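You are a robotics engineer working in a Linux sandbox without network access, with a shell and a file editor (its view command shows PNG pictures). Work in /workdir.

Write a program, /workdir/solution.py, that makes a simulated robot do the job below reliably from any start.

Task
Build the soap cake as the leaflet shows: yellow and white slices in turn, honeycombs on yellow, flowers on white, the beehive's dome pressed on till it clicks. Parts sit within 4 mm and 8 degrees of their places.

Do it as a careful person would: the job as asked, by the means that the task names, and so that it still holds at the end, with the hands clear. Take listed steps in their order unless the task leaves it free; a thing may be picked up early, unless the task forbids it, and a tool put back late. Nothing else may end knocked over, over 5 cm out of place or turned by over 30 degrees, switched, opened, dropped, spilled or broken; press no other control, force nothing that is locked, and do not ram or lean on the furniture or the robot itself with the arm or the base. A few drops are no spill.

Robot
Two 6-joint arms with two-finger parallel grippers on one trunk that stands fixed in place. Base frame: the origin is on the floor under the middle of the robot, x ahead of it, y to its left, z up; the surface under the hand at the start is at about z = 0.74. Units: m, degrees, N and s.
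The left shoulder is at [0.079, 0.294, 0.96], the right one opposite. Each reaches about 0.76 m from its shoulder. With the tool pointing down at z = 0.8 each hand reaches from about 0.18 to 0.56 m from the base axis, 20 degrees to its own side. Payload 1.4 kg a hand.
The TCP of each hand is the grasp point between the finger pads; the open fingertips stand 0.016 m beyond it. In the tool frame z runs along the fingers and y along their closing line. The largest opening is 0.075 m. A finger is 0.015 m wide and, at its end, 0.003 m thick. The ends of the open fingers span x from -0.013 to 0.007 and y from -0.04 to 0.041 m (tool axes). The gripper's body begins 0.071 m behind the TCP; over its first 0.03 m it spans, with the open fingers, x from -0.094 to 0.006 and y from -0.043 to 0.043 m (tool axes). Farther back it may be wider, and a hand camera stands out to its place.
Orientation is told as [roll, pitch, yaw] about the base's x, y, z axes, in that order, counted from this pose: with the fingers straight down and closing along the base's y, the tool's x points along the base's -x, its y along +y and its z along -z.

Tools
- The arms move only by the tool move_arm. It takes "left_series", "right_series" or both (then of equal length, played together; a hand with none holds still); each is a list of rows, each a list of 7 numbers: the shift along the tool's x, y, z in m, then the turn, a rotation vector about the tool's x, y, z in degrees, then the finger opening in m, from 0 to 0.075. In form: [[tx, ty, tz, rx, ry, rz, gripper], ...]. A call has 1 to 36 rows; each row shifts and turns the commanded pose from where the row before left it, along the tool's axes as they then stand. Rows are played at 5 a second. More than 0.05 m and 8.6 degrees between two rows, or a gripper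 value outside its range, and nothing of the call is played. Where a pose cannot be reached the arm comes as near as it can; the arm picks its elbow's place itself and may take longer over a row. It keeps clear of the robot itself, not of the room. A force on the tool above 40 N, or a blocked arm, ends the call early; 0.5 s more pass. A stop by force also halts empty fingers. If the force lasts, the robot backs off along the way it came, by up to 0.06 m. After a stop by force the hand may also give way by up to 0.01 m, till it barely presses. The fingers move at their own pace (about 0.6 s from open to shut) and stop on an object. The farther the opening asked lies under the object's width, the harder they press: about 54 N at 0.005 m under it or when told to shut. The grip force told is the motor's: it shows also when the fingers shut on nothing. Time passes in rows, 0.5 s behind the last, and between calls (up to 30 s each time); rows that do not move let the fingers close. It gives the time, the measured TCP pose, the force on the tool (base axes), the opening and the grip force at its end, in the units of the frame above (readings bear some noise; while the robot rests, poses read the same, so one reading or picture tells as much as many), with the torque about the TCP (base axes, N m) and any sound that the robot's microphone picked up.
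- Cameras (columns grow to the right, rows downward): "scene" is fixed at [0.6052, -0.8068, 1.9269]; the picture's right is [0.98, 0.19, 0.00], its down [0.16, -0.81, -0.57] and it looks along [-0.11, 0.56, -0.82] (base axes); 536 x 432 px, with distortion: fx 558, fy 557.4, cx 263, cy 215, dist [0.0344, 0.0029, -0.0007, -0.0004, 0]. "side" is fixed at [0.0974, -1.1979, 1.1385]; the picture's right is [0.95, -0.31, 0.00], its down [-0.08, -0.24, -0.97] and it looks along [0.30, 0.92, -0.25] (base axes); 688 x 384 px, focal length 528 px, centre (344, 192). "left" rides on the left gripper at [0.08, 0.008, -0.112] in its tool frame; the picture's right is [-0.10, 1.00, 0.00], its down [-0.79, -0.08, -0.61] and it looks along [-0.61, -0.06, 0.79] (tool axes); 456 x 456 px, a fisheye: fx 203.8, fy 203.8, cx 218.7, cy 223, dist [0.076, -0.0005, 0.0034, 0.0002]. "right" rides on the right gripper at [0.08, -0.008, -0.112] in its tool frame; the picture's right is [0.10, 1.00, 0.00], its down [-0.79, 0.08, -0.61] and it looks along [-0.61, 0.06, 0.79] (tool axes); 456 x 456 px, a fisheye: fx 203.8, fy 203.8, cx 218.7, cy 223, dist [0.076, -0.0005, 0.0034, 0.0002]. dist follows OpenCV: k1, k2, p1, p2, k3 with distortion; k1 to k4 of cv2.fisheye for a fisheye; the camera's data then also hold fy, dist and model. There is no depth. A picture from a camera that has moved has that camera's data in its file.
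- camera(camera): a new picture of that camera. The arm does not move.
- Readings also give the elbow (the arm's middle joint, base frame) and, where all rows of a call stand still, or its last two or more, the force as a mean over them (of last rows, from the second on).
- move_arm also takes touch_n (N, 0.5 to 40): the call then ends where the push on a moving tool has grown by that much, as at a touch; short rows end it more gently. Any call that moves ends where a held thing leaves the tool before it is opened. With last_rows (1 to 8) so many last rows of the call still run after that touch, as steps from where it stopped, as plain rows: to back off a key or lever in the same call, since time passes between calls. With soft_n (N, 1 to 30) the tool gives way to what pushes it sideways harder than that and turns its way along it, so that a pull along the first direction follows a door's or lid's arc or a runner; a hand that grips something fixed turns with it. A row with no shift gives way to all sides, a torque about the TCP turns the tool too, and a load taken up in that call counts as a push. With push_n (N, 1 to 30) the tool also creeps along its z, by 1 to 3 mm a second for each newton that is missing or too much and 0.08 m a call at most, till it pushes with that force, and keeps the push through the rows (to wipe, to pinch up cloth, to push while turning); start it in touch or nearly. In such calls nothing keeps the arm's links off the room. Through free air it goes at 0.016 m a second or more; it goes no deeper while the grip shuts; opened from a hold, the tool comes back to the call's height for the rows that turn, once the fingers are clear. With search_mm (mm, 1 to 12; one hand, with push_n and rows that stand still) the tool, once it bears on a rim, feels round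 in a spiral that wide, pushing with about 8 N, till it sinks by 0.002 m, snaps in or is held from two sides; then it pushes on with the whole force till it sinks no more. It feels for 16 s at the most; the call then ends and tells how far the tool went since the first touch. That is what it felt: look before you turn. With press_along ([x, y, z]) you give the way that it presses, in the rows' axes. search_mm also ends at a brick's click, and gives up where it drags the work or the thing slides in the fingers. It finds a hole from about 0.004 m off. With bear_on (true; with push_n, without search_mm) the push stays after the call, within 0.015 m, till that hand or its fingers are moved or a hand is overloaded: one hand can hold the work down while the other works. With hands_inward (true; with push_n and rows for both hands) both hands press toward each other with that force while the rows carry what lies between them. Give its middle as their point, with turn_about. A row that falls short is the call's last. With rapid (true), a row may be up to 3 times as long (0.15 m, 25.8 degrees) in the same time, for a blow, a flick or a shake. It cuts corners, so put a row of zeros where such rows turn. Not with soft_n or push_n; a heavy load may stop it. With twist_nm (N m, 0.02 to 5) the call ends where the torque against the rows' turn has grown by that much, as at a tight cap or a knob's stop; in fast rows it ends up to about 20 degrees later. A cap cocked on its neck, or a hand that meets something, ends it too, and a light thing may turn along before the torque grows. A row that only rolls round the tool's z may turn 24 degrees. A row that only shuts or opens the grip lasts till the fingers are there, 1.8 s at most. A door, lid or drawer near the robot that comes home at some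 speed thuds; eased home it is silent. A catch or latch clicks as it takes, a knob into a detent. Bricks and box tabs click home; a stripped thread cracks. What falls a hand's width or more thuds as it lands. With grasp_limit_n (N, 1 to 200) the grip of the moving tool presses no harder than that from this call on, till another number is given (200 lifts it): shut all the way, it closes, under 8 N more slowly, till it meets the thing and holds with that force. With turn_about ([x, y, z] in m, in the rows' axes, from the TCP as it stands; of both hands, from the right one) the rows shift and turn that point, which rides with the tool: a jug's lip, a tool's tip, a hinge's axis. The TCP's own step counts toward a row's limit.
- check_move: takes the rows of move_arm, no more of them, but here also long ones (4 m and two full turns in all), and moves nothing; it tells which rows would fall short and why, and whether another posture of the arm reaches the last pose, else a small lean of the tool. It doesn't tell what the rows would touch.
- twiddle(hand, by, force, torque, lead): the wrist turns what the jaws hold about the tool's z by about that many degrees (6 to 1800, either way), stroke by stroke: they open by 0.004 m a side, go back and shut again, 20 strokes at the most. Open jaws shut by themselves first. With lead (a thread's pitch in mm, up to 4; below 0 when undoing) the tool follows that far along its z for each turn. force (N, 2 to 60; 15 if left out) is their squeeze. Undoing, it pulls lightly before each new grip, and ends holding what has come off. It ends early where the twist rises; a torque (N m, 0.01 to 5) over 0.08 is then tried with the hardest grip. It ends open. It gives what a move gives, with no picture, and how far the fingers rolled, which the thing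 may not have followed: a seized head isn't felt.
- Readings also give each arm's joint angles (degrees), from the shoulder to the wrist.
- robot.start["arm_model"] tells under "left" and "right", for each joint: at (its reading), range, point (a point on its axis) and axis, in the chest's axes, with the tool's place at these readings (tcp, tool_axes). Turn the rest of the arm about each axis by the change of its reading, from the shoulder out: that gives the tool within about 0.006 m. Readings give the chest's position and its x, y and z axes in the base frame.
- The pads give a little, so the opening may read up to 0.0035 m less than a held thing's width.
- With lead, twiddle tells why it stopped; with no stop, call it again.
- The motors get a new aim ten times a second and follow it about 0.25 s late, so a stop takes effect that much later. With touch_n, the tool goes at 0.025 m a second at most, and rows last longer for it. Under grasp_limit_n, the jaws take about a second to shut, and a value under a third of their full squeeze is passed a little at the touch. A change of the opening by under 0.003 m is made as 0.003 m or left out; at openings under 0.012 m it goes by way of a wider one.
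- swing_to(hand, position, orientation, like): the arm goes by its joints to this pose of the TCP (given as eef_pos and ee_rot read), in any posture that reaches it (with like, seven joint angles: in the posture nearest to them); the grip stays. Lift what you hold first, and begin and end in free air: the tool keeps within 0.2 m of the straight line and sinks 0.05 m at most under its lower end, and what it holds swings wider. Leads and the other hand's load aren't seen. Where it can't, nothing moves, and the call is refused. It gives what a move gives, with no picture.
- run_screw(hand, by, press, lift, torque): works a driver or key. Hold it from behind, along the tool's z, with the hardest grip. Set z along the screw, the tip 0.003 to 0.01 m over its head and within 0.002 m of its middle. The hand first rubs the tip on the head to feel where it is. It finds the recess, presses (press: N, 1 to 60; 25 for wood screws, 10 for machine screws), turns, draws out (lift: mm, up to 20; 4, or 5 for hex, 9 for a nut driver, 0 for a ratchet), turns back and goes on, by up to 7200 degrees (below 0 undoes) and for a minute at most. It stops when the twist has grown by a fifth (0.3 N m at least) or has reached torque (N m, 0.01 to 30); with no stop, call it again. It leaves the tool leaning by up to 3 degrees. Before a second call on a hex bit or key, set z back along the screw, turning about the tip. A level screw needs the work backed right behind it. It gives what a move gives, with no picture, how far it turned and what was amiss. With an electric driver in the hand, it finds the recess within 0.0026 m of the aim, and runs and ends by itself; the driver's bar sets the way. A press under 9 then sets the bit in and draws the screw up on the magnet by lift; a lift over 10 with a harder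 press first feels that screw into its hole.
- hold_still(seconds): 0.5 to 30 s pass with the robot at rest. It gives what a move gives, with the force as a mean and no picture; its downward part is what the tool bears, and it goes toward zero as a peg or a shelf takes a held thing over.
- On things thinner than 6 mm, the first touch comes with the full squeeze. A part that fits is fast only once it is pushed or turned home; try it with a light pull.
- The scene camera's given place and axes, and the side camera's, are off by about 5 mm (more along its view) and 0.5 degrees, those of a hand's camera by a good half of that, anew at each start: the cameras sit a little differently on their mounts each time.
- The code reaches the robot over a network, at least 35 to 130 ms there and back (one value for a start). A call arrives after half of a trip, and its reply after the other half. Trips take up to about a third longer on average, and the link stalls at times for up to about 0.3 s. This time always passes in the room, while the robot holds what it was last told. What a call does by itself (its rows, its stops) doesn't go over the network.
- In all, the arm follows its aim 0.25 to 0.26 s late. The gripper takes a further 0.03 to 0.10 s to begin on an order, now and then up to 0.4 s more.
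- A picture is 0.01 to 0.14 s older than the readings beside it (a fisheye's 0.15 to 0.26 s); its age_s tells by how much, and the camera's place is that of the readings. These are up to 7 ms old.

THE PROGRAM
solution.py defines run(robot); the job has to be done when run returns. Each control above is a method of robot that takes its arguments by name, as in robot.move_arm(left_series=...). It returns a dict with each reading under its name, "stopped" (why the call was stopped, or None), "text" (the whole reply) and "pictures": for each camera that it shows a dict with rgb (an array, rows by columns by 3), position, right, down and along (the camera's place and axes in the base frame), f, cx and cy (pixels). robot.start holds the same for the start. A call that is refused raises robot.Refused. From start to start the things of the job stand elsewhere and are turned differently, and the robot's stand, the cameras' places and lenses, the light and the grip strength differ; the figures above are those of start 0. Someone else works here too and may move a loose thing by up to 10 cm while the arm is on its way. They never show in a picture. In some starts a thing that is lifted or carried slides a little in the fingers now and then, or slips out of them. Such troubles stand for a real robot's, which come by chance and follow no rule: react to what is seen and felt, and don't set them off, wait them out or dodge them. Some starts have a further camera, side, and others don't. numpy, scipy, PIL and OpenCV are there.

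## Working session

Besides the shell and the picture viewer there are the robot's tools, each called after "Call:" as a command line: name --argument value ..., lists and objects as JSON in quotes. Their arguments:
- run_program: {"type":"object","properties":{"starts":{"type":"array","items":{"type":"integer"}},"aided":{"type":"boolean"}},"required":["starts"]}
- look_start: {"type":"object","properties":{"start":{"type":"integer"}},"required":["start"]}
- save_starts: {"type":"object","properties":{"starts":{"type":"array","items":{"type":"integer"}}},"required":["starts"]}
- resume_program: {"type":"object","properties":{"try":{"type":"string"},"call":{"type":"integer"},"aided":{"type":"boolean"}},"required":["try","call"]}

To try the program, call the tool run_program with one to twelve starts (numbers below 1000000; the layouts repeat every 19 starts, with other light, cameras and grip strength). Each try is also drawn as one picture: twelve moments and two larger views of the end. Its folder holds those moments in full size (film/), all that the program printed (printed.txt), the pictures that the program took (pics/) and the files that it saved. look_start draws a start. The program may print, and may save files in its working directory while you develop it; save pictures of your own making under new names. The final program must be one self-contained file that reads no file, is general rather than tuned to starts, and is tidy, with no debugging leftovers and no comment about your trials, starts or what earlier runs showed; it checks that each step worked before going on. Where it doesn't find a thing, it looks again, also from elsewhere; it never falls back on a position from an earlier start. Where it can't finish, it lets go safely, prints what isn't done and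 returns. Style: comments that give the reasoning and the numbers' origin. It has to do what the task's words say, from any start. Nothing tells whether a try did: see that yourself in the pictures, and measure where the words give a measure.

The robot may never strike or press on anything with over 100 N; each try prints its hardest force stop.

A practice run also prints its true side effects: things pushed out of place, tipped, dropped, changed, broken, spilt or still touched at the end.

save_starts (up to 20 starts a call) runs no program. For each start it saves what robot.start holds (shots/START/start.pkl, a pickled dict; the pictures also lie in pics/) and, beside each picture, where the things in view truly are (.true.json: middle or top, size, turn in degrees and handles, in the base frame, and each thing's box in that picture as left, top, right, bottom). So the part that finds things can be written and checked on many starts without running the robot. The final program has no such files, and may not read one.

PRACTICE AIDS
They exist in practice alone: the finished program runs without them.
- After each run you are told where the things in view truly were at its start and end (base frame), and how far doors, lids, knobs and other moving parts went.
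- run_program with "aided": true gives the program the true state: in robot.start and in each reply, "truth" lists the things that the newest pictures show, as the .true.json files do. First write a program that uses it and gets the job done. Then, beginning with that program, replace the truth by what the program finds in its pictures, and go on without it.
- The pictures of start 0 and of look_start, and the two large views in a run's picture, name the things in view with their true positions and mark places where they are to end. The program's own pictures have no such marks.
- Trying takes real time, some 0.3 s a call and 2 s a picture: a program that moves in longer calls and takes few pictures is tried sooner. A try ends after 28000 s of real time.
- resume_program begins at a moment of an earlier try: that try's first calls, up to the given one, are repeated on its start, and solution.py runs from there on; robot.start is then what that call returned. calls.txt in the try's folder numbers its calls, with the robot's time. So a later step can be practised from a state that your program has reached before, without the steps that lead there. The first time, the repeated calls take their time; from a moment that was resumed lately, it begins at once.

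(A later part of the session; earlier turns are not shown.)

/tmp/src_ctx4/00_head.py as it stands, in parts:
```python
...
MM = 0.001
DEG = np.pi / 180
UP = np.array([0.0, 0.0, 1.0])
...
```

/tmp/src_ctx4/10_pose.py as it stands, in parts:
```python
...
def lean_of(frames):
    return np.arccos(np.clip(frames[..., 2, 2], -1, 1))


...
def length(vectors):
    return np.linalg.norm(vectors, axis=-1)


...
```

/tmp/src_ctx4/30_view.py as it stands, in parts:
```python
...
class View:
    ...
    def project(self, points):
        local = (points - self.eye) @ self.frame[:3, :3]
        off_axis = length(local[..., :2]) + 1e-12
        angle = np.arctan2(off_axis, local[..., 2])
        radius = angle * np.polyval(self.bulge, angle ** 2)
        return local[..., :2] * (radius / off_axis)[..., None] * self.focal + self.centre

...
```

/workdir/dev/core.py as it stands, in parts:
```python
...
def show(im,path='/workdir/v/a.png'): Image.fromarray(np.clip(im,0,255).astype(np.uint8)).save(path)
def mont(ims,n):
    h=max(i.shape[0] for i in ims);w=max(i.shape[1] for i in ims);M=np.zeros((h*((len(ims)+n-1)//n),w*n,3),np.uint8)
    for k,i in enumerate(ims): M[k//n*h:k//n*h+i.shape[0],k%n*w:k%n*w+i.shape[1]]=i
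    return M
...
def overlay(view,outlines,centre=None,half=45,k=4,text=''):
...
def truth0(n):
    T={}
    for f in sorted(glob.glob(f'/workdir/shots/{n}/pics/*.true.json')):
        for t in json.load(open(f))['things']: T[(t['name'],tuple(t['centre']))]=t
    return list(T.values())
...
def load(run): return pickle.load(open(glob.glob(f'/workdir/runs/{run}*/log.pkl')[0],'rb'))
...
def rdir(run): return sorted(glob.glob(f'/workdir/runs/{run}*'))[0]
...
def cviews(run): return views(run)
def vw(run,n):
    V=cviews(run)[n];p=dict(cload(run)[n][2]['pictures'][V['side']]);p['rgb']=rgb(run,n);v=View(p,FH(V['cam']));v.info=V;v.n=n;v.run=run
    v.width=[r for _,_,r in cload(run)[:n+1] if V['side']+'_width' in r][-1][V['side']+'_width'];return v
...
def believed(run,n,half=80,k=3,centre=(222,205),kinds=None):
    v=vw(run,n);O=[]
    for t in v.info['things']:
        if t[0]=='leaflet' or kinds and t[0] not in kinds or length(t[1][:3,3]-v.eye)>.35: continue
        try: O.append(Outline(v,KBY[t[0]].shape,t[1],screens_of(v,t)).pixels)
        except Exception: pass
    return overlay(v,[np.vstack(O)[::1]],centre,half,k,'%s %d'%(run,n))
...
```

```bash
cd /workdir && cat src/80_job*; cat mk.sh; cat dev/ed.py dev/tr.sh; cat dev/rec.py; cat dev/core.py
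```

```text
# ---------------------------------------------------------------------------------------------
# The job
# ---------------------------------------------------------------------------------------------

class Builder:
    def __init__(self, robot):
        self.robot, self.scene = robot, Scene(robot)
        self.belief, self.hands = self.scene.belief, self.scene.hands
        self.active = self.hands[0]
        self.plate = Seat(PLATE, None, np.eye(4))
        # Heights and radii are the parts' own. Yellow lies on the plate's axes, as in the leaflet.
        # Slices pass their neighbours and then the ribs; the hive the slices and then its peg.
        slices = [Seat((YELLOW, WHITE)[sector % 2], self.plate,
                       flat_pose([*polar(61 * MM, sector * 45 * DEG), 14 * MM], sector * 45 * DEG),
                       [(40, 1.8), (5, 1.1)]) for sector in range(8)]
        hive = self.hive = Seat(HIVE, self.plate, pose(UP * 14 * MM), [(40, 1.8), (10.3, 1.1)])
        self.seats = slices + [hive] + [
            Seat(kind, hive, pose(UP * height * MM), [(96.6 - height, 0.9)])
            for kind, height in ((BIG_RING, 60), (SMALL_RING, 74), (DOME, 88))] + [
            Seat(COMB if seat.kind is YELLOW else FLOWER, seat, pose(UP * 40.4 * MM), [(14, 0.9)])
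            for seat in slices]

    # Moving and looking

    def travel(self, hand, goal):
        """One hand works at a time; the other waits high up on its own side."""
        if self.active is not hand:
            self.park(self.active)
        self.active = hand
        hand.follow(route(self.scene, hand, goal))

    def park(self, hand):
        hand.follow(route(self.scene, hand, hand.drawn_in(hand.sign * 20 * DEG)))

    def look(self, hand):
        view = hand.photograph()
        self.scene.study(view)
        return view

    def look_at(self, x, y, distance=0.19, hands=None):
        """Looks at a place on the table as steeply as a hand can, from over the tallest part."""
        point, obstacles, choices = np.array([x, y, TABLE]), self.scene.obstacles(), []
        for hand, tilt in itertools.product(hands or self.hands, range(-10, 46, 5)):
            axes = tool_axes(hand.azimuth(point), tilt * DEG)
            tool = pose(point - axes @ [0.03, 0, distance], axes)
            tool[2, 3] = max(tool[2, 3], TABLE + 0.14)
            if hand.slack(tool) > 5 * DEG and obstacles.gap_to(gripper(75), tool) > 18 * MM:
                choices.append((abs(tilt - 5) + 12 * (hand is not self.active), hand, tool))
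        if choices:
            _, hand, tool = min(choices, key=lambda choice: choice[0])
            if hand.load is None:
                hand.opening = OPEN
            self.travel(hand, tool)
            return self.look(hand)

    def find_plate(self):
        """The plate and the leaflet behind it; each hand's camera gets to see the plate."""
        for x, y in itertools.product((0.46, 0.4, 0.52), (0.06, -0.1, 0.22)):
            if not self.scene.of_kind(PLATE):
                self.look_at(x, y)
        for ahead, aside in itertools.product((0.0, 0.05, -0.05), (0, 0.07, -0.07)):
            for hand in sorted(self.hands, key=lambda hand: hand is not self.active):
                for plate in self.scene.of_kind(PLATE):
                    self.look_at(*plate.position[:2] + [ahead, aside + 0.05 * hand.sign],
                                 hands=[hand])
            if self.scene.of_kind(LEAFLET) and self.scene.of_kind(PLATE):
                self.plate.part = self.scene.of_kind(PLATE)[0]
                return
        raise Setback("the plate or the leaflet is not to be seen")

    def find_parts(self):
        """Looks over the table in rows, more densely each time, till every part is found twice."""
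        for xs, ys in (((0.28, 0.47, 0.66), (0.46, 0.25, 0.0, -0.25, -0.46)),
                       ((0.37, 0.56, 0.74), (-0.55, -0.35, -0.13, 0.13, 0.35, 0.55))):
            for row, y in enumerate(ys):
                for x in xs[::-1 if row % 2 else 1]:
                    if self.scene.lacking():
                        self.look_at(x, self.scene.middle + y)
            for thing in self.scene.things:
                if thing.trust == 0 and thing.kind in self.scene.lacking():
                    self.look_at(*thing.position[:2], 0.15)

    def search_near(self, place):
        """Looks for a thing that has fallen or was moved, first round where it last was."""
        for offset in [(0, 0), (0.02, 0.02), *circle(4) * 0.09]:
            if self.scene.lacking():
                self.look_at(*place[:2] + offset, 0.17)
        self.find_parts()

    # Carrying one part

    def fetch(self, thing, hand, hold):
        depth = thing.kind.shape.height - hold.floor
        hand.opening = spare(hold.width, True)
        planned = thing.frame
        self.travel(hand, raised(planned @ hold.tool, depth + 30 * MM))
        for heights in ((depth + 15 * MM, depth + 4 * MM), (4 * MM, 0)):
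            view = self.look(hand)
            if thing.seen is not view:
                thing.trust -= 1
                raise Setback(f"the {thing.kind.name} is not seen where it was")
            if heights[-1]:
                self.scene.ground(view, thing)
            moved = twist_between(planned, thing.frame)
            if length(moved[3:]) > 6 * MM or length(moved[:3]) > 12 * DEG:
                raise Setback(f"the {thing.kind.name} lies otherwise than planned")
            for height in heights:
                hand.approach(raised(thing.frame @ hold.tool, height), 0.7)
        hand.set_fingers(0.0)
        # The fingers push it to their middle and square to their faces.
        thing.pass_to(hand, spread([2, 1.5, 3], [0.6, 2, 0.6]))
        hand.load, hand.hold, thing.seated = thing, copy.copy(hold), False
        if not hand.grips():
            raise Setback(f"the fingers shut to {hand.width / MM:.1f} mm on the {thing.kind.name}")
        hand.rise(30 * MM)
        self.check_load(hand)

    def check_load(self, hand):
        """Measures anew how the load sits in the fingers, and where all around it stands."""
        thing = hand.load
        thing.loosen(spread(0.5, 0.2))
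        view = self.look(hand)
        if not hand.grips():
            raise Setback(f"the {thing.kind.name} has slipped out")
        hand.hold.tool = inverse(thing.local)
        return view

    def deliver(self, hand, seat, spin):
        """Where the load is held up, it is tried again a little aside: first along the camera's
        sight, which is judged worst, then across it."""
        thing, top = hand.load, seat.gates[0, 0]
        for aside in np.array([(0, 0), (0, 0), (1.4, 0), (-1.4, 0), (0, 1.2), (0, -1.2)]) * MM:
            def over(height):
                tool = seat.frame @ spin @ inverse(thing.local)
                return shifted(tool, aside @ [np.cross(tool[:3, 1], UP), tool[:3, 1]] + UP * height)

            self.travel(hand, hand.within_reach(over(top + 28 * MM)))
            view = self.check_load(hand)
            if seat.base and not any(other.part and other.part.seen is view
                                     for other in [self.plate] + self.seats):
                raise Setback("the plate is not seen where it was")
            hand.approach(over(top + 17 * MM), 0.9)
            down = self.lower(hand, over, seat)
            if thing.kind is DOME and seat.base:
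                down = thing.clicked or down and self.press(hand, over)
            if down:
                return self.release(hand)
        raise Jam(f"the {thing.kind.name} did not go down")

    def lower(self, hand, over, seat):
        """Takes the load down through the gates; tells whether nothing held it up."""
        ends = [*seat.gates[1:, 0] + 17 * MM, 0.0]
        for (gate, play), end in zip(seat.gates, ends):
            for attempt in range(5):
                if attempt:
                    hand.approach(over(gate + 18 * MM), 0)
                hand.approach(over(gate + 9 * MM), 0.6)
                self.check_load(hand)
                if length(hand.approach(over(gate + 3 * MM), 0.5)[:2]) < play * (1 + attempt / 4):
                    break
            start = max(gate - 5 * MM, end)
            for height in np.linspace(start, end, int(np.ceil((start - end) / (14 * MM))) + 1):
                if not hand.sink(over(height)):
                    return False
        return True

    def press(self, hand, over):
        """The task gives up to about 25 N for such a fit; the robot stops by itself at 40 N."""
        for force in range(8, 36, 3):
            if not hand.load.clicked and hand.push < 35:
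                hand.push_down(force)
        hand.approach(over(0), 0)
        return hand.load.clicked

    def release(self, hand):
        with contextlib.suppress(Setback):      # it is down, so it needs the fingers no more
            self.check_load(hand)
        thing, hand.load = hand.load, None
        thing.pass_to(None, spread(2, 1))
        hand.set_fingers(spare(hand.hold.width, False))
        hand.rise(thing.kind.shape.height - hand.hold.floor + 25 * MM)
        self.look(hand)

    def set_down(self, hand):
        """Puts the load on a free place of the table, where it settles flat."""
        self.shift([hand.load], free_spots(self.scene, hand.load.kind))

    # Keeping track of the whole

    def is_filled(self, seat):
        if seat.base.part is None:
            seat.part = None
        elif seat.part not in self.scene.things or seat.misfit(seat.part) > 1:
            seat.part = None
            for thing in self.scene.of_kind(seat.kind):
                if (not thing.holder and seat.misfit(thing) < 0.75
                        and (thing.clicked or thing.kind is not DOME)):
                    seat.take(thing)
        return seat.part is not None

    def empty_seats(self):
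        return [seat for seat in self.seats if not self.is_filled(seat)]

    def hemmed_in(self):
        """A loose part behind the plate that a hand can take now, but not over the whole cake."""
        plate = self.plate.part
        cake = Blocks.around([prism(circle(12) * radius, 0, top) * MM
                              for radius, top in ((92, 72), (32, 126))]).placed(plate.frame)
        for thing in self.scene.things:
            x, y, z = thing.position - plate.position
            if thing.kind in PARTS and not thing.seated and x > 0 and abs(y) < 0.25:
                spots = free_spots(self.scene, thing.kind)
                if (Plan(self.scene, thing, spots, [cake]).cost
                        > Plan(self.scene, thing, spots).cost + Plan.CARRY):
                    return thing

    def advance(self, seats):
        """One carry toward filling one of these seats."""
        kind, held = seats[0].kind, self.active.load
        if held and held.kind is not kind:
            return self.set_down(self.active)
        loose = [held] if held else [thing for thing in self.scene.of_kind(kind)
                                     if all(thing is not seat.part for seat in self.seats)]
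        if not loose:
            return self.find_parts()
        self.shift(loose, seats)

    def shift(self, things, seats):
        """Makes the first carry of the cheapest plan. It is planned anew for the hold as it came."""
        plan = min((Plan(self.scene, thing, seats) for thing in things), key=lambda plan: plan.cost)
        if plan.cost < np.inf and not plan.thing.holder:
            self.fetch(plan.thing, plan.hand, plan.hold)
            plan = Plan(self.scene, plan.thing, seats)
        if plan.cost == np.inf:
            raise Jam(f"no hold takes the {plan.thing.kind.name} to its place")
        self.deliver(plan.hand, plan.seat, plan.spin)

    def recover(self, setback):
        """Clears the hand, and finds again what has gone from its place."""
        print(setback)
        hand, place = self.active, self.active.tool[:3, 3]
        if hand.load and hand.load.clicked:     # lifting it would pull the whole hive out
            self.release(hand)
        if hand.load and not hand.grips():
            self.scene.things.remove(hand.load)
            hand.load = None
        if hand.load is None:
            hand.set_fingers(max(hand.opening, spare(hand.hold.width, True) if hand.hold else 0))
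        hand.rise(30 * MM)
        if hand.load and (isinstance(setback, Jam) or self.scene.lacking()
                          or self.plate.part not in self.scene.things):
            self.set_down(hand)
        if hand.load is None and self.plate.part in self.scene.things:
            self.search_near(place)

    def step(self):
        """Does the next thing that is needed; tells when the cake is found to be complete."""
        if self.plate.part not in self.scene.things:
            self.find_plate()
            self.find_parts()
        empty = self.empty_seats()
        thing = None if self.active.load or self.hive.part else self.hemmed_in()
        if thing:
            self.shift([thing], free_spots(self.scene, thing.kind))
            return False
        if empty:
            kind = min((seat.kind for seat in empty), key=PARTS.index)
            self.advance([seat for seat in empty if seat.kind is kind])
            return False
        for hand in sorted(self.hands, key=lambda hand: hand is not self.active):
            self.look_at(*self.plate.part.position[:2], hands=[hand])
        return not self.empty_seats()

    def build(self):
        for hand in self.hands:
            hand.restart()
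            hand.follow(hand.swing(hand.tool, hand.drawn_in(hand.sign * 20 * DEG)))
        setback, fewest, idle = None, len(self.seats), 0
        while idle < 14:
            try:
                if setback:
                    self.recover(setback)
                setback = None
                if self.step():
                    break
            except Setback as error:
                setback = error
            empty = len(self.empty_seats())
            fewest, idle = min(fewest, empty), 0 if empty < fewest else idle + 1
        self.finish()

    def finish(self):
        """Leaves the hands empty and clear, and tells what isn't done."""
        with contextlib.suppress(Setback):
            if self.active.load:
                self.set_down(self.active)
        with contextlib.suppress(Setback):
            self.park(self.active)
        missing = [seat.kind.name for seat in self.empty_seats()]
        print("not in place: " + ", ".join(missing) if missing else "the cake is complete")


def run(robot):
    Builder(robot).build()
#!/bin/bash
# mk.sh [dev files...] : builds solution.py
cd /workdir; cat src/*.py > solution.py
if [ $# -gt 0 ]; then sed -i 's/^def run(robot):/def job(robot):/' solution.py; for f in "$@"; do cat dev/$f >> solution.py; done; cat dev/rec.py >> solution.py; fi
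python -c "import ast;ast.parse(open('solution.py').read())" && wc -l solution.py
def ed(name,*pairs):
    import glob
    f=glob.glob('/workdir/src/%s*'%name)[0] if name[0].isdigit() else '/workdir/dev/'+name
    s=open(f).read()
    for a,b in zip(pairs[::2],pairs[1::2]):
        if isinstance(a,tuple):
            i=s.index(a[0]);j=s.index(a[1],i+1) if a[1] else len(s);assert s.count(a[0])==1,a;s=s[:i]+b+s[j:]
        else:
            assert s.count(a)==1,(s.count(a),a);s=s.replace(a,b)
    open(f,'w').write(s)
#!/bin/bash
grep -v "  z \|held\|fingers\|ground\|sunk\|press\|END" /workdir/runs/$1/trace.txt | cut -c1-${2:-110}
import pickle as _pk, time as _tm, traceback as _tb
class Recorder:
    def __init__(s,robot): s._r=robot; s.start=robot.start; s.Refused=robot.Refused; s.log=[('start',{},s.slim(robot.start))]
    @staticmethod
    def slim(r):
        r=dict(r);r['pictures']={k:{a:b for a,b in p.items() if a!='rgb'} for k,p in r.get('pictures',{}).items()};return r
    def __getattr__(s,name):
        if name.startswith('_'): raise AttributeError(name)
        def f(**kw):
            r=getattr(s._r,name)(**kw); s.log.append((name,kw,s.slim(r))); return r
        return f
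_R=[None];_T=[];_V={}
def _n(): return len(_R[0].log)-1
def _t(*a): _T.append('%d '%_n()+' '.join(str(x) for x in a))
def _f(v,k=1): return '['+' '.join(('%.'+str(k)+'f')%x for x in np.ravel(v))+']'
def _wrap(cls,name,before=None,after=None):
    old=getattr(cls,name)
    def new(s,*a,**k):
        if before: before(s,*a,**k)
        r=old(s,*a,**k)
        if after: after(s,r,*a,**k)
        return r
    setattr(cls,name,new)
def _hd(h,T): 
    return 'head %.0f tilt %.0f slack %.0f'%(wrapped(np.arctan2(-T[0,1],T[1,1])-h.azimuth(T[:3,3]))/DEG,np.arcsin(np.clip(T[2,0],-1,1))/-DEG,h.slack(T)/DEG)
_F=[]
_wrap(Fit,'__init__',after=lambda s,r,*a,**k:_F.append(s))
_wrap(Scene,'accept',before=lambda s,fit,rates:setattr(fit,'taken',True))
def _studied(s,r,view):
    _V[_n()]=dict(cam=view.frame,side=view.hand.side,tool=view.hand.tool,things=[(t.kind.name,t.frame,t.trust,bool(t.holder),t.seen is view) for t in s.things],
      fits=[(f.outline.pixels.astype(np.float32),f.score,f.share,f.oddness,getattr(f,'taken',False),hasattr(f,'rates'),[k for k in SHAPES if SHAPES[k] is f.shape] or ['fing']) for f in _F if hasattr(f,'outline')]);_F.clear()
    h=view.hand
    if h.load: 
        L=h.load.local@h.hold.tool;_t('   held',h.load.seen is view,'moved',_f(twist_between(inverse(h.hold.tool),h.load.local)/np.r_[[DEG]*3,[MM]*3]))
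_wrap(Scene,'study',after=_studied)
def _played(h,r,c,*a,**k):
    x=[l for l in h.reply['text'].split('\n') if not l.startswith(('left','right','chest','time')) and 'so far' not in l]
    if x: _t('     text',x)
_S=[]
_wrap(Hand,'play',after=_played)
_wrap(Hand,'approach',after=lambda h,m,T,*a,**k:_t('    z %.1f'%((T[2,3]-TABLE)/MM),'miss',_f(m/MM),'lead',_f(h.lead/MM),'F',_f(h.reply[h.side+'_ft_force'],0)))
_wrap(Builder,'lower',after=lambda b,r,h,over,e:_t('   sunk',r,_f(h.miss(over(0))/MM)))
_wrap(Scene,'ground',before=lambda s,v,t:_S2.append(t.frame),after=lambda s,r,v,t:_t('   ground z %.1f lean %.1f -> z %.1f'%((_S2[-1][2,3]-TABLE)/MM,lean_of(_S2[-1])/DEG,(t.position[2]-TABLE)/MM),'swell %.1f%%'%(100*s.swells[t.kind].share)))
_S2=[]
_wrap(Scene,'regain',after=lambda s,r,v,t,sc:_t('   regain from %.2f'%sc,t.seen is v))
_wrap(Hand,'set_fingers',after=lambda h,r,o:_t('   fingers %.1f -> %.1f, %.0f N'%(o/MM,h.width/MM,h.reply[h.side+'_finger_force'])))
_wrap(Builder,'fetch',before=lambda b,t,h,hold:_t('FETCH',t.kind.name,_f(t.position/MM,0),'lean %.0f'%(lean_of(t.frame)/DEG),h.side,'w %.0f floor %.0f'%(hold.width/MM,hold.floor/MM),_hd(h,t.frame@hold.tool)))
def _off(seat,t):
    o=inverse(seat.frame)@t.frame;return _f(o[:3,3]/MM)+' yaw %.1f lean %.1f'%(wrapped(yaw_of(o),seat.kind.period or 1e-9)/DEG,lean_of(o)/DEG)
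def _deliver(b,h,seat,spin): b._x=h.load;_t(' DELIVER','seat %d'%b.seats.index(seat) if seat.base else 'spot',_f(seat.frame[:3,3]/MM,0),_hd(h,seat.frame@spin@inverse(h.load.local)))
_wrap(Builder,'deliver',before=_deliver,after=lambda b,r,h,seat,spin:_t(' PLACED',_off(seat,b._x),'trust',b._x.trust))
_wrap(Builder,'press',before=lambda b,h,over:_S.append(over))
_wrap(Hand,'push_down',after=lambda h,r,f:_t('    press',f,h.load.clicked,'miss',_f(h.miss(_S[-1](0))/MM),_f(h.reply[h.side+'_ft_force'],0),'w %.1f'%(h.width/MM)))
_wrap(Builder,'find_parts',after=lambda b,r:_t('FOUND',' '.join(''.join(str(t.trust) for t in b.scene.of_kind(k)) or '-' for k in [PLATE]+PARTS)))
_wrap(Builder,'recover',before=lambda b,*a:(_t('SETBACK',a[0]),_K.append(1),len(_K)>_MAXK and 1/0))
_K=[];_MAXK=globals().get('_MAXK',10)
_B=[];_wrap(Builder,'__init__',after=lambda b,r,robot:_B.append(b))
def run(robot):
    r=_R[0]=Recorder(robot);t=_tm.time();c=_tm.process_time()
    try: job(r)
    except Exception: print(_tb.format_exc()[-900:]);_t('CRASH',_tb.format_exc())
    for s in _B[0].seats:
        if s.part: _t('END',s.kind.name,_off(s,s.part))
    _pk.dump(r.log,open('log.pkl','wb'));_pk.dump(_V,open('views.pkl','wb'));open('trace.txt','w').write('\n'.join(_T)+'\n')
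    print('real %.0f cpu %.0f calls %d seated %d'%(_tm.time()-t,_tm.process_time()-c,len(r.log),sum(s.part is not None for s in _B[0].seats)))
import glob,pickle,json,sys,time
for f in sorted(glob.glob('/workdir/src/*.py')): exec(compile(open(f).read(),f,'exec'))
from PIL import Image
np.set_printoptions(precision=2,suppress=True,linewidth=170)
def show(im,path='/workdir/v/a.png'): Image.fromarray(np.clip(im,0,255).astype(np.uint8)).save(path)
def mont(ims,n):
    h=max(i.shape[0] for i in ims);w=max(i.shape[1] for i in ims);M=np.zeros((h*((len(ims)+n-1)//n),w*n,3),np.uint8)
    for k,i in enumerate(ims): M[k//n*h:k//n*h+i.shape[0],k%n*w:k%n*w+i.shape[1]]=i
    return M
def camframe(p):
    u,_,v=np.linalg.svd(np.array([p['right'],p['down'],p['along']],float).T);return pose(p['position'],u@v)
def overlay(view,outlines,centre=None,half=45,k=4,text=''):
    if centre is None: x0,y0,w,h=0,0,456,300
    else: x0,y0,w,h=int(centre[0])-half,int(centre[1])-half,2*half,2*half
    im=cv2.warpAffine(view.rgb,np.array([[k,0,-k*x0],[0,k,-k*y0]],float),(int(w*k),int(h*k)),flags=cv2.INTER_CUBIC)
    for j,o in enumerate(outlines):
        for u in (o.pixels if hasattr(o,'pixels') else o): 
            q=tuple(np.round((u-[x0,y0])*k).astype(int));col=[(255,0,0),(0,255,255),(0,0,255),(0,255,0),(255,0,255)][j%5]
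            cv2.rectangle(im,q,(q[0]+(k>2),q[1]+(k>2)),col,-1)
    cv2.putText(im,text,(2,12),0,.42,(255,255,255));return im
def truth0(n):
    T={}
    for f in sorted(glob.glob(f'/workdir/shots/{n}/pics/*.true.json')):
        for t in json.load(open(f))['things']: T[(t['name'],tuple(t['centre']))]=t
    return list(T.values())
def start0(n): return pickle.load(open(f'/workdir/shots/{n}/start.pkl','rb'))
def load(run): return pickle.load(open(glob.glob(f'/workdir/runs/{run}*/log.pkl')[0],'rb'))
def pics(log): return [(kw['camera'],r['pictures'][kw['camera']]) for n,kw,r in log if n=='camera']
class Fixed:
    def __init__(s,c): s.camera=c;s.grey=np.zeros(2,np.float32)
class Dummy:
    def __init__(s,start): s.start=start
NAMES={'cake plate':'plate','soap honeycomb':'comb','soap flower':'flower','goat milk soap slice':'white','turmeric soap slice':'yellow'}
def tframe(t):
    k=NAMES[t['name']];y=t['yaw']*DEG;c=np.array(t['centre']);h=t['size'][2]/2
    return flat_pose(c-UP*h+(np.r_[polar(-(G['sx0']+G['sx1'])/2*MM,y),0] if k in('white','yellow') else 0),y)
def replay(log,scene):
    H={h.side:h for h in scene.hands}
    for n,kw,r in log[1:]:
        if n=='camera':
            h=H[kw['camera']];p=r['pictures'][h.side];h.take_reading(h.told_camera(p)@inverse(h.told_mount));yield View(p,h)
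        elif 'left_eef_pos' in r:
            for h in H.values(): h.take_reply(r)
SURVEYS=sorted(d.split('/')[-1] for d in glob.glob('/workdir/runs/0[01][09]_*'))
KN={'cake plate':PLATE,'soap honeycomb':COMB,'soap flower':FLOWER,'goat milk soap slice':WHITE,'turmeric soap slice':YELLOW}
KINDS=[PLATE]+PARTS
def rdir(run): return sorted(glob.glob(f'/workdir/runs/{run}*'))[0]
def views(run): return pickle.load(open(rdir(run)+'/views.pkl','rb'))
@functools.lru_cache(None)
def picfiles(run):
    F=sorted((f for f in glob.glob(rdir(run)+'/pics/*.png') if '/000_' not in f),key=lambda f:int(f.split('/')[-1].split('_')[0]))
    return dict(zip([int(l.split()[0]) for l in open(rdir(run)+'/calls.txt') if 'camera' in l],F))
def rgb(run,n): return np.array(Image.open(picfiles(run)[n]).convert('RGB'))
def told(r,side): return pose(r[side+'_eef_pos'],Rotation.from_euler('xyz',r[side+'_ee_rot'],degrees=True).as_matrix()@DOWN)
def moves(log):
    "n, side, command angles, read angles, kw, reply"
    S=log[0][2];cmd={};chest=pose(S["chest position"],squared(S["chest axes"]))
    B={s:inverse(chest@pose([*S['arm_model'][s]['point'][0][:2],0])) for s in('left','right')}
    for n,(name,kw,r) in enumerate(log):
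        if name=='swing_to': s=kw['hand'];cmd[s]=pose(kw['position'],Rotation.from_euler('xyz',kw['orientation'],degrees=True).as_matrix()@DOWN)
        elif name=='move_arm':
            s='left' if 'left_series' in kw else 'right'
            for row in kw[s+'_series']: cmd[s]=cmd[s]@pose(row[:3],turn(np.array(row[3:6])*DEG))
        else: continue
        yield n,s,backward(B[s]@cmd[s])/DEG,backward(B[s]@told(r,s))/DEG,kw,r
class V0: pass
def shot(run,n,half=None,k=3,marks=True,V=None,centre=(222,205)):
    V=V or views(run);v=V0();v.rgb=rgb(run,n);F=[f for f in V[n]['fits'] if f[5] or f[1]>.5] if n in V and marks else []
    im=overlay(v,[np.vstack([f[0] for f in F if f[4]==t]+[np.zeros((0,2))]) for t in(False,True)],None if half is None else centre,half,k,'%s %d'%(run,n))
    o=np.zeros(2) if half is None else np.array(centre)-half;seen={}
    for f in F:
        p=(f[0].mean(0)-o)*k;c=tuple((p/25).astype(int));seen[c]=seen.get(c,0)+1
        cv2.putText(im,f[6][0][:2]+'%d/%d'%(f[1]*100,f[3])+('' if f[5] else 'n'),(int(p[0])+10,int(p[1])+11*seen[c]),0,.4,(0,0,255) if f[4] else (200,0,0))
    return im
KBY={k.name:k for k in KINDS+[LEAFLET]}
class FH:
    def __init__(s,c): s.camera=c;s.grey=np.zeros(2,np.float32)
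@functools.lru_cache(None)
def cload(run): return load(run)
@functools.lru_cache(None)
def cviews(run): return views(run)
def vw(run,n):
    V=cviews(run)[n];p=dict(cload(run)[n][2]['pictures'][V['side']]);p['rgb']=rgb(run,n);v=View(p,FH(V['cam']));v.info=V;v.n=n;v.run=run
    v.width=[r for _,_,r in cload(run)[:n+1] if V['side']+'_width' in r][-1][V['side']+'_width'];return v
def screens_of(v,but=None):
    return Blocks.joined([KBY[t[0]].shape.blocks.placed(t[1]) for t in v.info['things'] if t is not but]+[gripper(round(v.width/MM),False).blocks.placed(v.info['tool'])])
def believed(run,n,half=80,k=3,centre=(222,205),kinds=None):
    v=vw(run,n);O=[]
    for t in v.info['things']:
        if t[0]=='leaflet' or kinds and t[0] not in kinds or length(t[1][:3,3]-v.eye)>.35: continue
        try: O.append(Outline(v,KBY[t[0]].shape,t[1],screens_of(v,t)).pixels)
        except Exception: pass
    return overlay(v,[np.vstack(O)[::1]],centre,half,k,'%s %d'%(run,n))
def restore(run,n):
    "Builder with the things as believed after picture n"
    b=Builder(Dummy(cload(run)[0][2]));V=cviews(run)[n]
    for t in V['things']:
        th=Thing(b.belief,KBY[t[0]],t[1].copy(),spread(1,1));th.trust=t[2];b.scene.things.append(th)
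    b.plate.part=b.scene.of_kind(PLATE)[0]
    for s in b.seats:
        if s.base.part:
            c=[t for t in b.scene.of_kind(s.kind) if s.misfit(t)<1];s.part=c[0] if c else None
    return b
class Stop(BaseException): pass
class Replay:
    class Refused(Exception): pass
    def __init__(s,run,upto=None): s.run=run;s.log=cload(run);s.start=s.log[0][2];s.n=0;s.upto=upto or len(s.log)-1
    def __getattr__(s,name):
        def f(**kw):
            if s.n>=s.upto or s.log[s.n+1][0]!=name: raise Stop(s.n,name)
            s.n+=1;r=dict(s.log[s.n][2])
            if name=='camera': r['pictures']={k:{**p,'rgb':rgb(s.run,s.n)} for k,p in r['pictures'].items()}
            return r
        return f
def rerun(run,upto=None):
    b=Builder(Replay(run,upto))
    try: b.build()
    except Stop as e: print('stopped at',e.args)
    return b
```

```bash
cd /workdir && cp -r src /tmp/src_ctx5 && ls runs | tail -22 | tr '\n' ' '; grep -l "left the tool\|slipped" runs/*/trace.txt; grep -h "SETBACK.*\(left the tool\|slipped\)" runs/*/trace.txt | cut -c1-150; cat dev/s1.py; cat dev/f13.py; python - <<'E'
exec(open('/workdir/dev/core.py').read())
print([round(t['yaw'],1) for n in range(19) for t in truth0(n) if t['name']=='cake plate'])
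E
```

```text
010_start16 010_start17 010_start2 010_start3 010_start4 010_start6 011_start2 012_start2 013_start12 013_start2 013_start3 014_start0 014_start12 014_start7 015_start0 015_start1 015_start14 015_start18 015_start4 015_start6 015_start7 015_start9 runs/013_start2/trace.txt
runs/013_start3/trace.txt
runs/014_start0/trace.txt
131 SETBACK the left arm stopped: stopped in row 6 (left hand): the held thing left the tool; the commanded pose is now the measured one
302 SETBACK the right arm stopped: stopped in row 6 (right hand): the held thing left the tool; the commanded pose is now the measured one
298 SETBACK the left arm stopped: stopped in row 6 (left hand): the held thing left the tool; the commanded pose is now the measured one
80 SETBACK the left arm stopped: stopped in row 12 (left hand): the held thing left the tool; the commanded pose is now the measured one
171 SETBACK the left arm stopped: stopped in row 7 (left hand): the held thing left the tool; the commanded pose is now the measured one
from core import *
import re,collections
R=collections.defaultdict(list)
for k in sys.argv[1:]:
    r='015_start'+k;V=cviews(r);ns=np.array(sorted(V))
    for l in open(rdir(r)+'/trace.txt'):
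        m=re.match(r'(\d+) FETCH (.*) \[(.*)\]',l)
        if not m or not (ns>int(m[1])).any(): continue
        n=ns[ns>int(m[1])][0];v=vw(r,n);p=np.array(m[3].split(),float)*MM
        C=[t for t in v.info['things'] if t[0]==m[2] and length(t[1][:3,3]-p)<.02]
        if not C: continue
        t=C[0];K=KBY[t[0]];sc=screens_of(v,t);f=Fit(v,K.shape,t[1],spread(2,1.5),sc,K.period)
        if not hasattr(f,'outline'): continue
        o=f.outline;gaps,clear=o.gaps(.8);H=ConvexHull(o.pixels).equations;inner=(o.pixels@H[:,:2].T+H[:,2]).max(1)<-3;w=o.weights*(1-.7*inner)
        alt=''
        if K in(DOME,COMB,FLOWER,SMALL_RING):
            A=[(Fit(v,k2.shape,t[1],spread([3,3,30],3),sc,k2.period),k2) for k2 in (DOME,COMB,FLOWER,SMALL_RING) if k2 is not K];A=[(a.score,a.paint(k2),k2.name[:3]) for a,k2 in A if a.score>0];alt=max(A,key=lambda a:a[0]*a[1]**.3)
        R[t[0]].append((f.score,w@(clear*np.exp(-gaps**2))/w.sum(),f.paint(K),'%s:%d'%(k,n),alt))
pickle.dump(dict(R),open('/tmp/s1_%s.pkl'%sys.argv[1],'wb'))
from parfit import *
import collections
KEY={'hive base':'hive','big ring':'big','small ring':'small','dome':'dome','honeycomb':'comb','flower':'flower','yellow slice':'slice','white slice':'slice','plate':'plate'}
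@functools.lru_cache(64)
def _ms(t): return make_shapes(dict(t))
def build(G,key): return _ms(tuple(G.items()))[key]
def groups(runs,kinds,dmax=.26,most=14,zdoubt=.5):
    out=[]
    for run in runs:
        V=cviews(run);C=[]
        for n,v in V.items():
            for t in v['things']:
                d=length(t[1][:3,3]-v['cam'][:3,3])
                if t[0] in kinds and t[4] and not t[3] and d<dmax and t[2]>2: C.append((d,n,t))
        C.sort(key=lambda c:c[0]);cnt=0;used=[]
        for d,n,t in C:
            if cnt>=most: break
            T=t[1];z=T[2,3]-TABLE
            if lean_of(T)>3*DEG: continue
            # level: mat if green round it
            v=vw(run,n);ring=np.c_[T[:2,3]+circle(16)*(length(KBY[t[0]].shape.points[:,:2]).max()+.004),np.full(16,.743)];px=v.project(ring);tn=v.look_up(v.tints,px)
            ok=v.shows(px)&(tn[:,0]<.06)&(v.look_up(v.colour,px)[:,1]>.15);g=(tn[ok,0]<-.12)
            if z>.0105:
                if t[0] in('hive base','yellow slice','white slice') and z<.022: lv=.014
                else: continue
            elif ok.sum()<5: continue
            elif g.mean()>.95: lv=.006
            elif g.mean()<.05: lv=0
            else: continue
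            s=(T[:3,3]-v.eye);P=flat_pose(T[:3,3]+s*((TABLE+lv-T[2,3])/s[2]),yaw_of(T))
            o=Outline(v,KBY[t[0]].shape,T,screens_of(v,t))
            if o.size<.7*o.whole or o.pixels[:,1].min()<25: continue
            cnt+=1;out.append(dict(frame=P,prior=P,doubt=spread([.3,.3,3],[3,3,zdoubt]),obs=[(v,KEY[t[0]],screens_of(v,t))],dz=z-lv))
    print(len(out),'views; believed dz',np.array([g['dz'] for g in out])/MM if len(out)<0 else (np.mean([g['dz'] for g in out])/MM).round(2));return out
RUNS=['013_start12','014_start0','014_start12']
SIG={'hive':dict(v0=1,v1=1,vh=1,vs=2,spr=.3,vk=.3),'big':dict(b0=1,b1=1,bh=1,hole=.5),'small':dict(s0=1,s1=1,s_h=1,hole=.5),'dome':dict(dr=1,dz=1,dv=1,d0=1,d1=1),
 'comb':dict(hr=1,ch=1,dot=.5,dotr=.5,doth=1,hole=.5),'flower':dict(f0=1,f1=1,f2=1,f3=1,ft=.1,fz=1,fk=.3,fh=1,hole=.5),'slice':dict(sx0=1,sx1=1,sw0=1,sw1=1,sh=1,pegr=.3,pegh=1,pegt=.5)}
if __name__=='__main__':
  for key in sys.argv[1:]:
    print(key,{k:G[k] for k in SIG[key]});gs=groups(RUNS,[k for k in KEY if KEY[k]==key],most=8)
    parfit(build,dict(G),SIG[key],gs,iters=5)
[-90.0, -90.0, -90.0, -90.0, -90.0, -90.0, -92.0, -90.0, -90.0, -90.0, -90.0, -90.0, -90.0, -90.0, -90.0, -89.0, -92.0, -90.0, -88.0]
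```

```bash
cd /workdir && dev/tr.sh 015_start9 | grep -n "hive\|SETBACK\|dome" | head -40; grep -A12 "FETCH dome" runs/015_start9/trace.txt | cut -c1-120 | head -50
```

```text
38:399 FETCH hive base [315 269 738] lean 0 left w 54 floor 44 head 78 tilt 16 slack 35
39:402 SETBACK the hive base is not seen where it was
41:404 FETCH hive base [315 269 738] lean 0 left w 54 floor 44 head 78 tilt 16 slack 35
42:406 SETBACK the hive base is not seen where it was
44:410 FETCH hive base [315 269 738] lean 0 left w 54 floor 44 head 78 tilt 16 slack 35
45:412 SETBACK the hive base is not seen where it was
47:418 FETCH hive base [315 269 738] lean 0 left w 54 floor 44 head 78 tilt 16 slack 35
48:420 SETBACK the hive base is not seen where it was
50:426 FETCH hive base [315 269 738] lean 0 left w 54 floor 44 head 78 tilt 16 slack 35
51:428 SETBACK the hive base is not seen where it was
53:434 FETCH hive base [315 269 738] lean 0 left w 54 floor 44 head 78 tilt 16 slack 35
54:436 SETBACK the hive base is not seen where it was
56:442 FETCH hive base [315 269 738] lean 0 left w 54 floor 44 head 78 tilt 16 slack 35
57:444 SETBACK the hive base is not seen where it was
59:450 FETCH hive base [315 269 738] lean 0 left w 54 floor 44 head 78 tilt 16 slack 35
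71:556 FETCH dome [679 -82 739] lean 6 right w 27 floor 4 head -6 tilt 46 slack 25
73:570 FETCH dome [667 -81 740] lean 0 right w 27 floor 4 head -4 tilt 40 slack 17
76:591 FETCH dome [239 -0 741] lean 1 left w 27 floor 4 head -15 tilt 16 slack 54
93:720 SETBACK no hold takes the honeycomb to its place
95:722 SETBACK no hold takes the honeycomb to its place
97:724 SETBACK no hold takes the honeycomb to its place
112:    _wrap(Builder,'recover',before=lambda b,*a:(_t('SETBACK',a[0]),_K.append(1),len(_K)>_MAXK and 1/0))
556 FETCH dome [679 -82 739] lean 6 right w 27 floor 4 head -6 tilt 46 slack 25
558    ground z -1.8 lean 6.7 -> z -1.8 swell 0.9%
559     z 48.0 miss [-0.4 1.0 -4.7] lead [-0.3 0.7 -3.3] F [0 0 1]
560     z 37.0 miss [0.5 1.4 -0.1] lead [0.1 1.7 -3.4] F [-0 -0 2]
562     z 20.9 miss [-3.1 0.0 -0.8] lead [-2.1 1.7 -3.9] F [-5 -1 1]
563     z 16.9 miss [-3.0 0.1 -2.3] lead [-4.2 1.8 -5.5] F [2 0 5]
564    fingers 0.0 -> 0.0, 36 N
564 SETBACK the fingers shut to 0.0 mm on the dome
565    fingers 39.0 -> 38.9, 0 N
570 FOUND 4 4444 4444 4 4 4 1 4444 4444
570 FETCH dome [667 -81 740] lean 0 right w 27 floor 4 head -4 tilt 40 slack 17
572    ground z 0.8 lean 0.9 -> z 0.0 swell 0.9%
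573     z 50.6 miss [1.5 -1.9 -4.3] lead [1.1 -1.3 -3.0] F [0 1 2]
574     z 39.6 miss [-0.0 1.7 -1.4] lead [1.1 -0.1 -4.0] F [1 1 2]
576     z 23.9 miss [-0.4 3.5 1.9] lead [0.8 2.3 -2.7] F [-3 1 2]
577     z 19.9 miss [-1.4 0.6 -0.0] lead [-0.2 2.7 -2.7] F [-7 -2 1]
578    fingers 0.0 -> 25.6, 50 N
580    held True moved [0.2 1.7 1.2 2.1 0.3 -1.2]
580  DELIVER spot [240 0 740] head 48 tilt 42 slack 39
582    held True moved [0.9 -0.0 0.2 -0.2 -0.1 0.1]
583     z 37.1 miss [1.4 2.1 -1.0] lead [1.3 1.9 -0.9] F [-2 -2 1]
584     z 29.1 miss [0.2 0.7 0.1] lead [1.4 2.3 -0.9] F [-2 -1 2]
585    held True moved [0.6 3.3 -1.6 -0.4 -0.1 0.7]
--
591 FETCH dome [239 -0 741] lean 1 left w 27 floor 4 head -15 tilt 16 slack 54
594    ground z 1.3 lean 0.2 -> z 0.1 swell 0.8%
595     z 51.4 miss [1.7 0.9 -2.3] lead [1.2 0.6 -1.6] F [-0 2 1]
596     z 40.4 miss [2.0 -0.1 0.3] lead [2.6 0.5 -1.4] F [-0 -0 1]
598     z 24.7 miss [0.3 0.9 -0.4] lead [2.8 1.1 -1.7] F [-0 0 2]
599     z 20.7 miss [-0.7 -0.7 -0.2] lead [2.3 0.7 -1.8] F [-0 0 2]
600    fingers 0.0 -> 25.6, 49 N
602    held True moved [0.0 0.4 -0.2 -0.3 0.0 0.6]
602  DELIVER seat 11 [497 23 842] head 4 tilt 17 slack 25
604    held True moved [-0.2 -0.1 -0.1 -0.1 0.1 0.1]
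605     z 148.3 miss [3.4 0.1 1.2] lead [3.0 0.1 1.1] F [-2 1 -2]
606     z 140.3 miss [-0.5 1.2 -4.6] lead [2.7 0.8 -1.7] F [-0 0 2]
607    held True moved [-0.0 0.1 -0.1 -0.1 0.0 0.1]
```

```bash
cd /workdir/dev && python - <<'E'
from core import *
r='015_start9';V=cviews(r);ns=[n for n in sorted(V) if 553<=n<=576];print(ns)
for n in ns:
    t=[t for t in V[n]['things'] if t[0]=='dome'];print(n,[(t_[1][:3,3]/MM,round(lean_of(t_[1])/DEG,1),t_[2],t_[4]) for t_ in t],V[n]['cam'][:3,3]/MM)
ims=[]
for n in (558,561,572,575):
    v=vw(r,n);t=[t for t in V[n]['things'] if t[0]=='dome'][0];c=v.project(t[1][:3,3])
    ims.append(believed(r,n,half=50,k=3,centre=c))
show(mont(ims,4))
E
```

```text
[553, 556, 558, 561, 568, 570, 572, 575]
553 [(array([679.47, -81.44, 738.86]), np.float64(5.7), 4, True)] [ 471.12 -112.54  897.77]
556 [(array([679.34, -81.54, 738.98]), np.float64(6.0), 4, True)] [ 471.61 -111.91  927.67]
558 [(array([680.36, -81.85, 738.25]), np.float64(6.7), 4, True)] [ 532.18 -120.82  829.99]
561 [(array([681.6 , -81.83, 737.01]), np.float64(1.2), 4, True)] [ 535.21 -128.78  797.55]
568 [(array([666.51, -80.95, 741.28]), np.float64(0.4), 0, False)] [ 487.59 -156.58  944.  ]
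570 [(array([667.47, -80.69, 740.07]), np.float64(0.1), 1, True)] [ 491.1  -151.24  925.81]
572 [(array([667.36, -85.2 , 740.81]), np.float64(0.9), 2, True)] [ 528.58 -130.04  845.45]
575 [(array([668.17, -84.71, 740.01]), np.float64(0.0), 3, True)] [ 532.15 -140.24  816.94]
```

View /workdir/v/a.png

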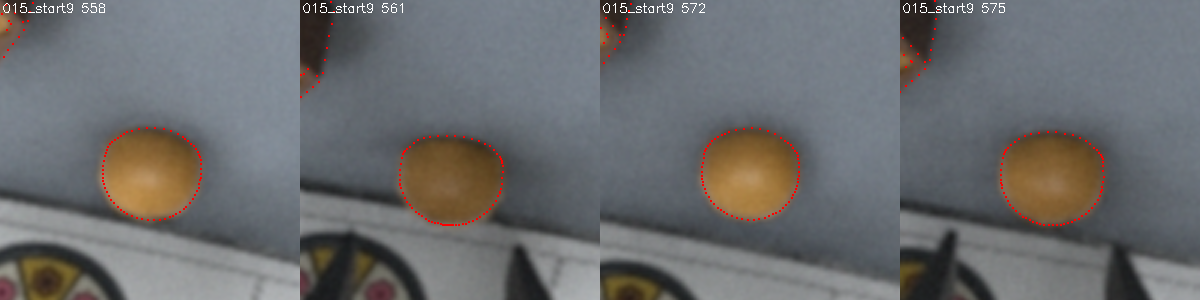

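```bash
cd /workdir/dev && ls /tmp/s1_* && python - <<'E'
import pickle,glob,numpy as np,collections
R=collections.defaultdict(list)
for f in glob.glob('/tmp/s1_*.pkl'):
    for k,v in pickle.load(open(f,'rb')).items(): R[k]+=v
for k,v in R.items():
    a=np.array([x[:3] for x in v]);print(k,len(v),[np.percentile(a[:,j],[0,10,50,90]).round(2).tolist() for j in range(3)])
E
python - <<'E'
from core import *
ims=[]
for r,n in (('015_start9',402),('015_start9',428),('015_start6',None),('015_start4',None),('015_start7',None),('015_start14',None)):
    V=cviews(r)
    if n is None:
        import re
        m=[int(l.split()[0]) for l in open(rdir(r)+'/trace.txt') if 'FETCH hive' in l][0];n=min(k for k in V if k>m)
    v=vw(r,n);t=[t for t in V[n]['things'] if t[0]=='hive base'][0];c=v.project(t[1][:3,3]+UP*.045);print(r,n,t[1][:3,3]/MM,lean_of(t[1])/DEG,v.eye/MM)
    ims.append(believed(r,n,half=62,k=3,centre=c,kinds=['hive base']))
show(mont(ims,3))
E
```

```text
/tmp/s1_0.pkl
/tmp/s1_7.pkl
yellow slice 42 [[0.5, 0.82, 0.88, 0.93], [0.47, 0.81, 0.89, 0.93], [0.61, 0.8, 0.87, 0.92]]
white slice 35 [[0.8, 0.82, 0.88, 0.94], [0.79, 0.82, 0.88, 0.94], [0.6, 0.64, 0.82, 0.9]]
hive base 17 [[0.43, 0.46, 0.58, 0.67], [0.37, 0.42, 0.62, 0.69], [0.65, 0.76, 0.93, 0.94]]
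big ring 9 [[0.67, 0.69, 0.75, 0.9], [0.72, 0.74, 0.78, 0.89], [0.44, 0.69, 0.87, 0.94]]
small ring 9 [[0.65, 0.66, 0.74, 0.83], [0.6, 0.7, 0.8, 0.85], [0.55, 0.71, 0.91, 0.93]]
dome 10 [[0.6, 0.63, 0.87, 0.91], [0.6, 0.63, 0.87, 0.91], [0.46, 0.46, 0.84, 0.97]]
honeycomb 29 [[0.74, 0.77, 0.84, 0.91], [0.78, 0.81, 0.86, 0.91], [0.3, 0.34, 0.44, 0.51]]
flower 30 [[0.2, 0.27, 0.64, 0.76], [0.21, 0.29, 0.65, 0.77], [0.26, 0.31, 0.88, 0.92]]
015_start9 402 [315.09 268.69 738.49] 0.11580662011443578 [274.05 167.26 969.65]
015_start9 428 [315.08 268.69 738.48] 0.12930214774182808 [273.46 167.52 967.94]
015_start6 499 [629.55 119.63 745.9 ] 0.29690808777816824 [497.19 140.1  942.81]
015_start4 397 [588.7  101.49 744.65] 0.31845757903692784 [469.07 140.   964.25]
015_start7 381 [702.18 261.92 739.1 ] 0.1355688186817916 [563.04 272.12 918.69]
015_start14 351 [601.03 116.95 747.73] 0.2948693679532725 [484.99 162.23 954.69]
```

View /workdir/v/a.png

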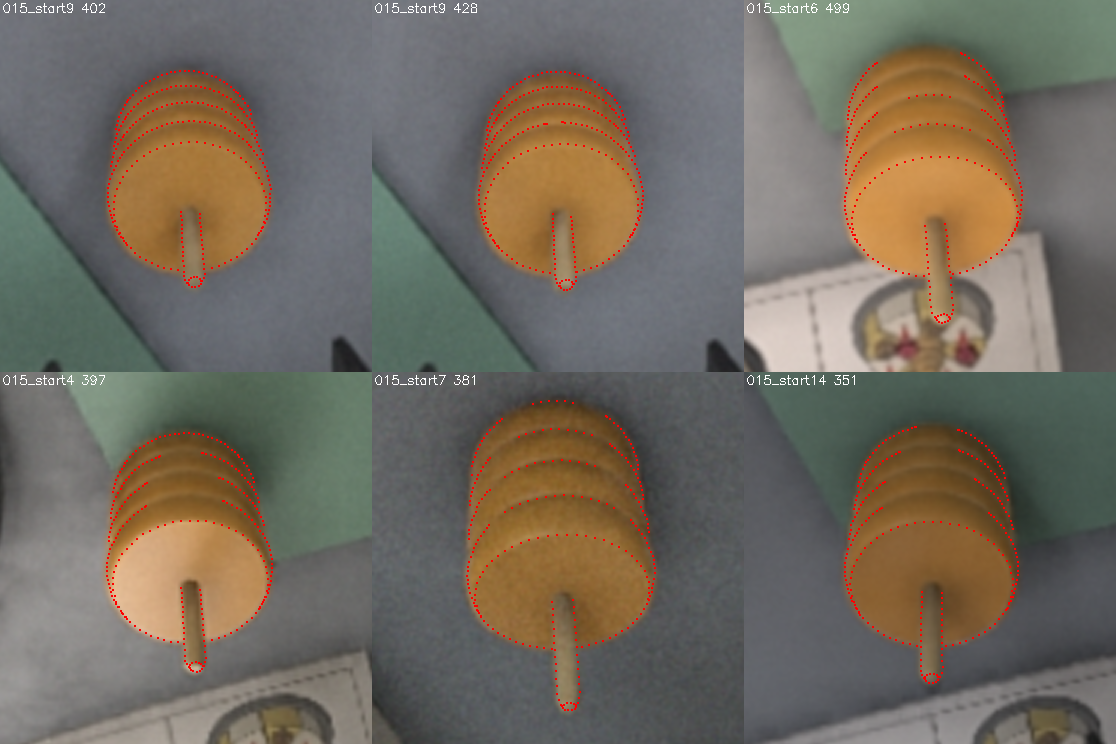

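```bash
cd /workdir/dev && python - <<'E'
from core import *
C=[]
for r in ['015_start%d'%k for k in (0,4,6,7,9,14)]:
    V=cviews(r)
    for n,v in V.items():
        for t in v['things']:
            if t[0]=='hive base' and t[4]:
                s=t[1][:3,3]+UP*.03-v['cam'][:3,3];d=length(s);el=np.arcsin(-s[2]/d)/DEG
                if d<.2: C.append((el,d,r,n,t[3]))
C.sort();print([(round(c[0]),round(c[1]*1000),c[2][4:],c[3],c[4]) for c in C[:14]],len(C))
ims=[]
for c in (C[0],C[2],C[6]):
    v=vw(c[2],c[3]);t=[t for t in v.info['things'] if t[0]=='hive base'][0];p=v.project(t[1][:3,3]+UP*.045)
    ims.append(overlay(v,[],p,75,3,str(c[2:4]))[::-1,::-1]);
for c in (C[0],C[2],C[6]):
    v=vw(c[2],c[3]);t=[t for t in v.info['things'] if t[0]=='hive base'][0];p=v.project(t[1][:3,3]+UP*.045)
    ims.append(believed(c[2],c[3],half=75,k=3,centre=p,kinds=['hive base'])[::-1,::-1])
show(mont(ims,3))
E
```

```text
[(18, 196, 'start6', 449, False), (18, 199, 'start6', 454, False), (18, 189, 'start7', 335, False), (20, 192, 'start7', 340, False), (24, 183, 'start6', 401, False), (26, 169, 'start0', 314, False), (27, 151, 'start7', 397, True), (27, 151, 'start7', 394, True), (27, 150, 'start7', 389, True), (27, 150, 'start7', 391, True), (28, 173, 'start0', 319, False), (31, 198, 'start6', 398, False), (32, 179, 'start9', 112, False), (32, 153, 'start6', 517, True)] 166
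```

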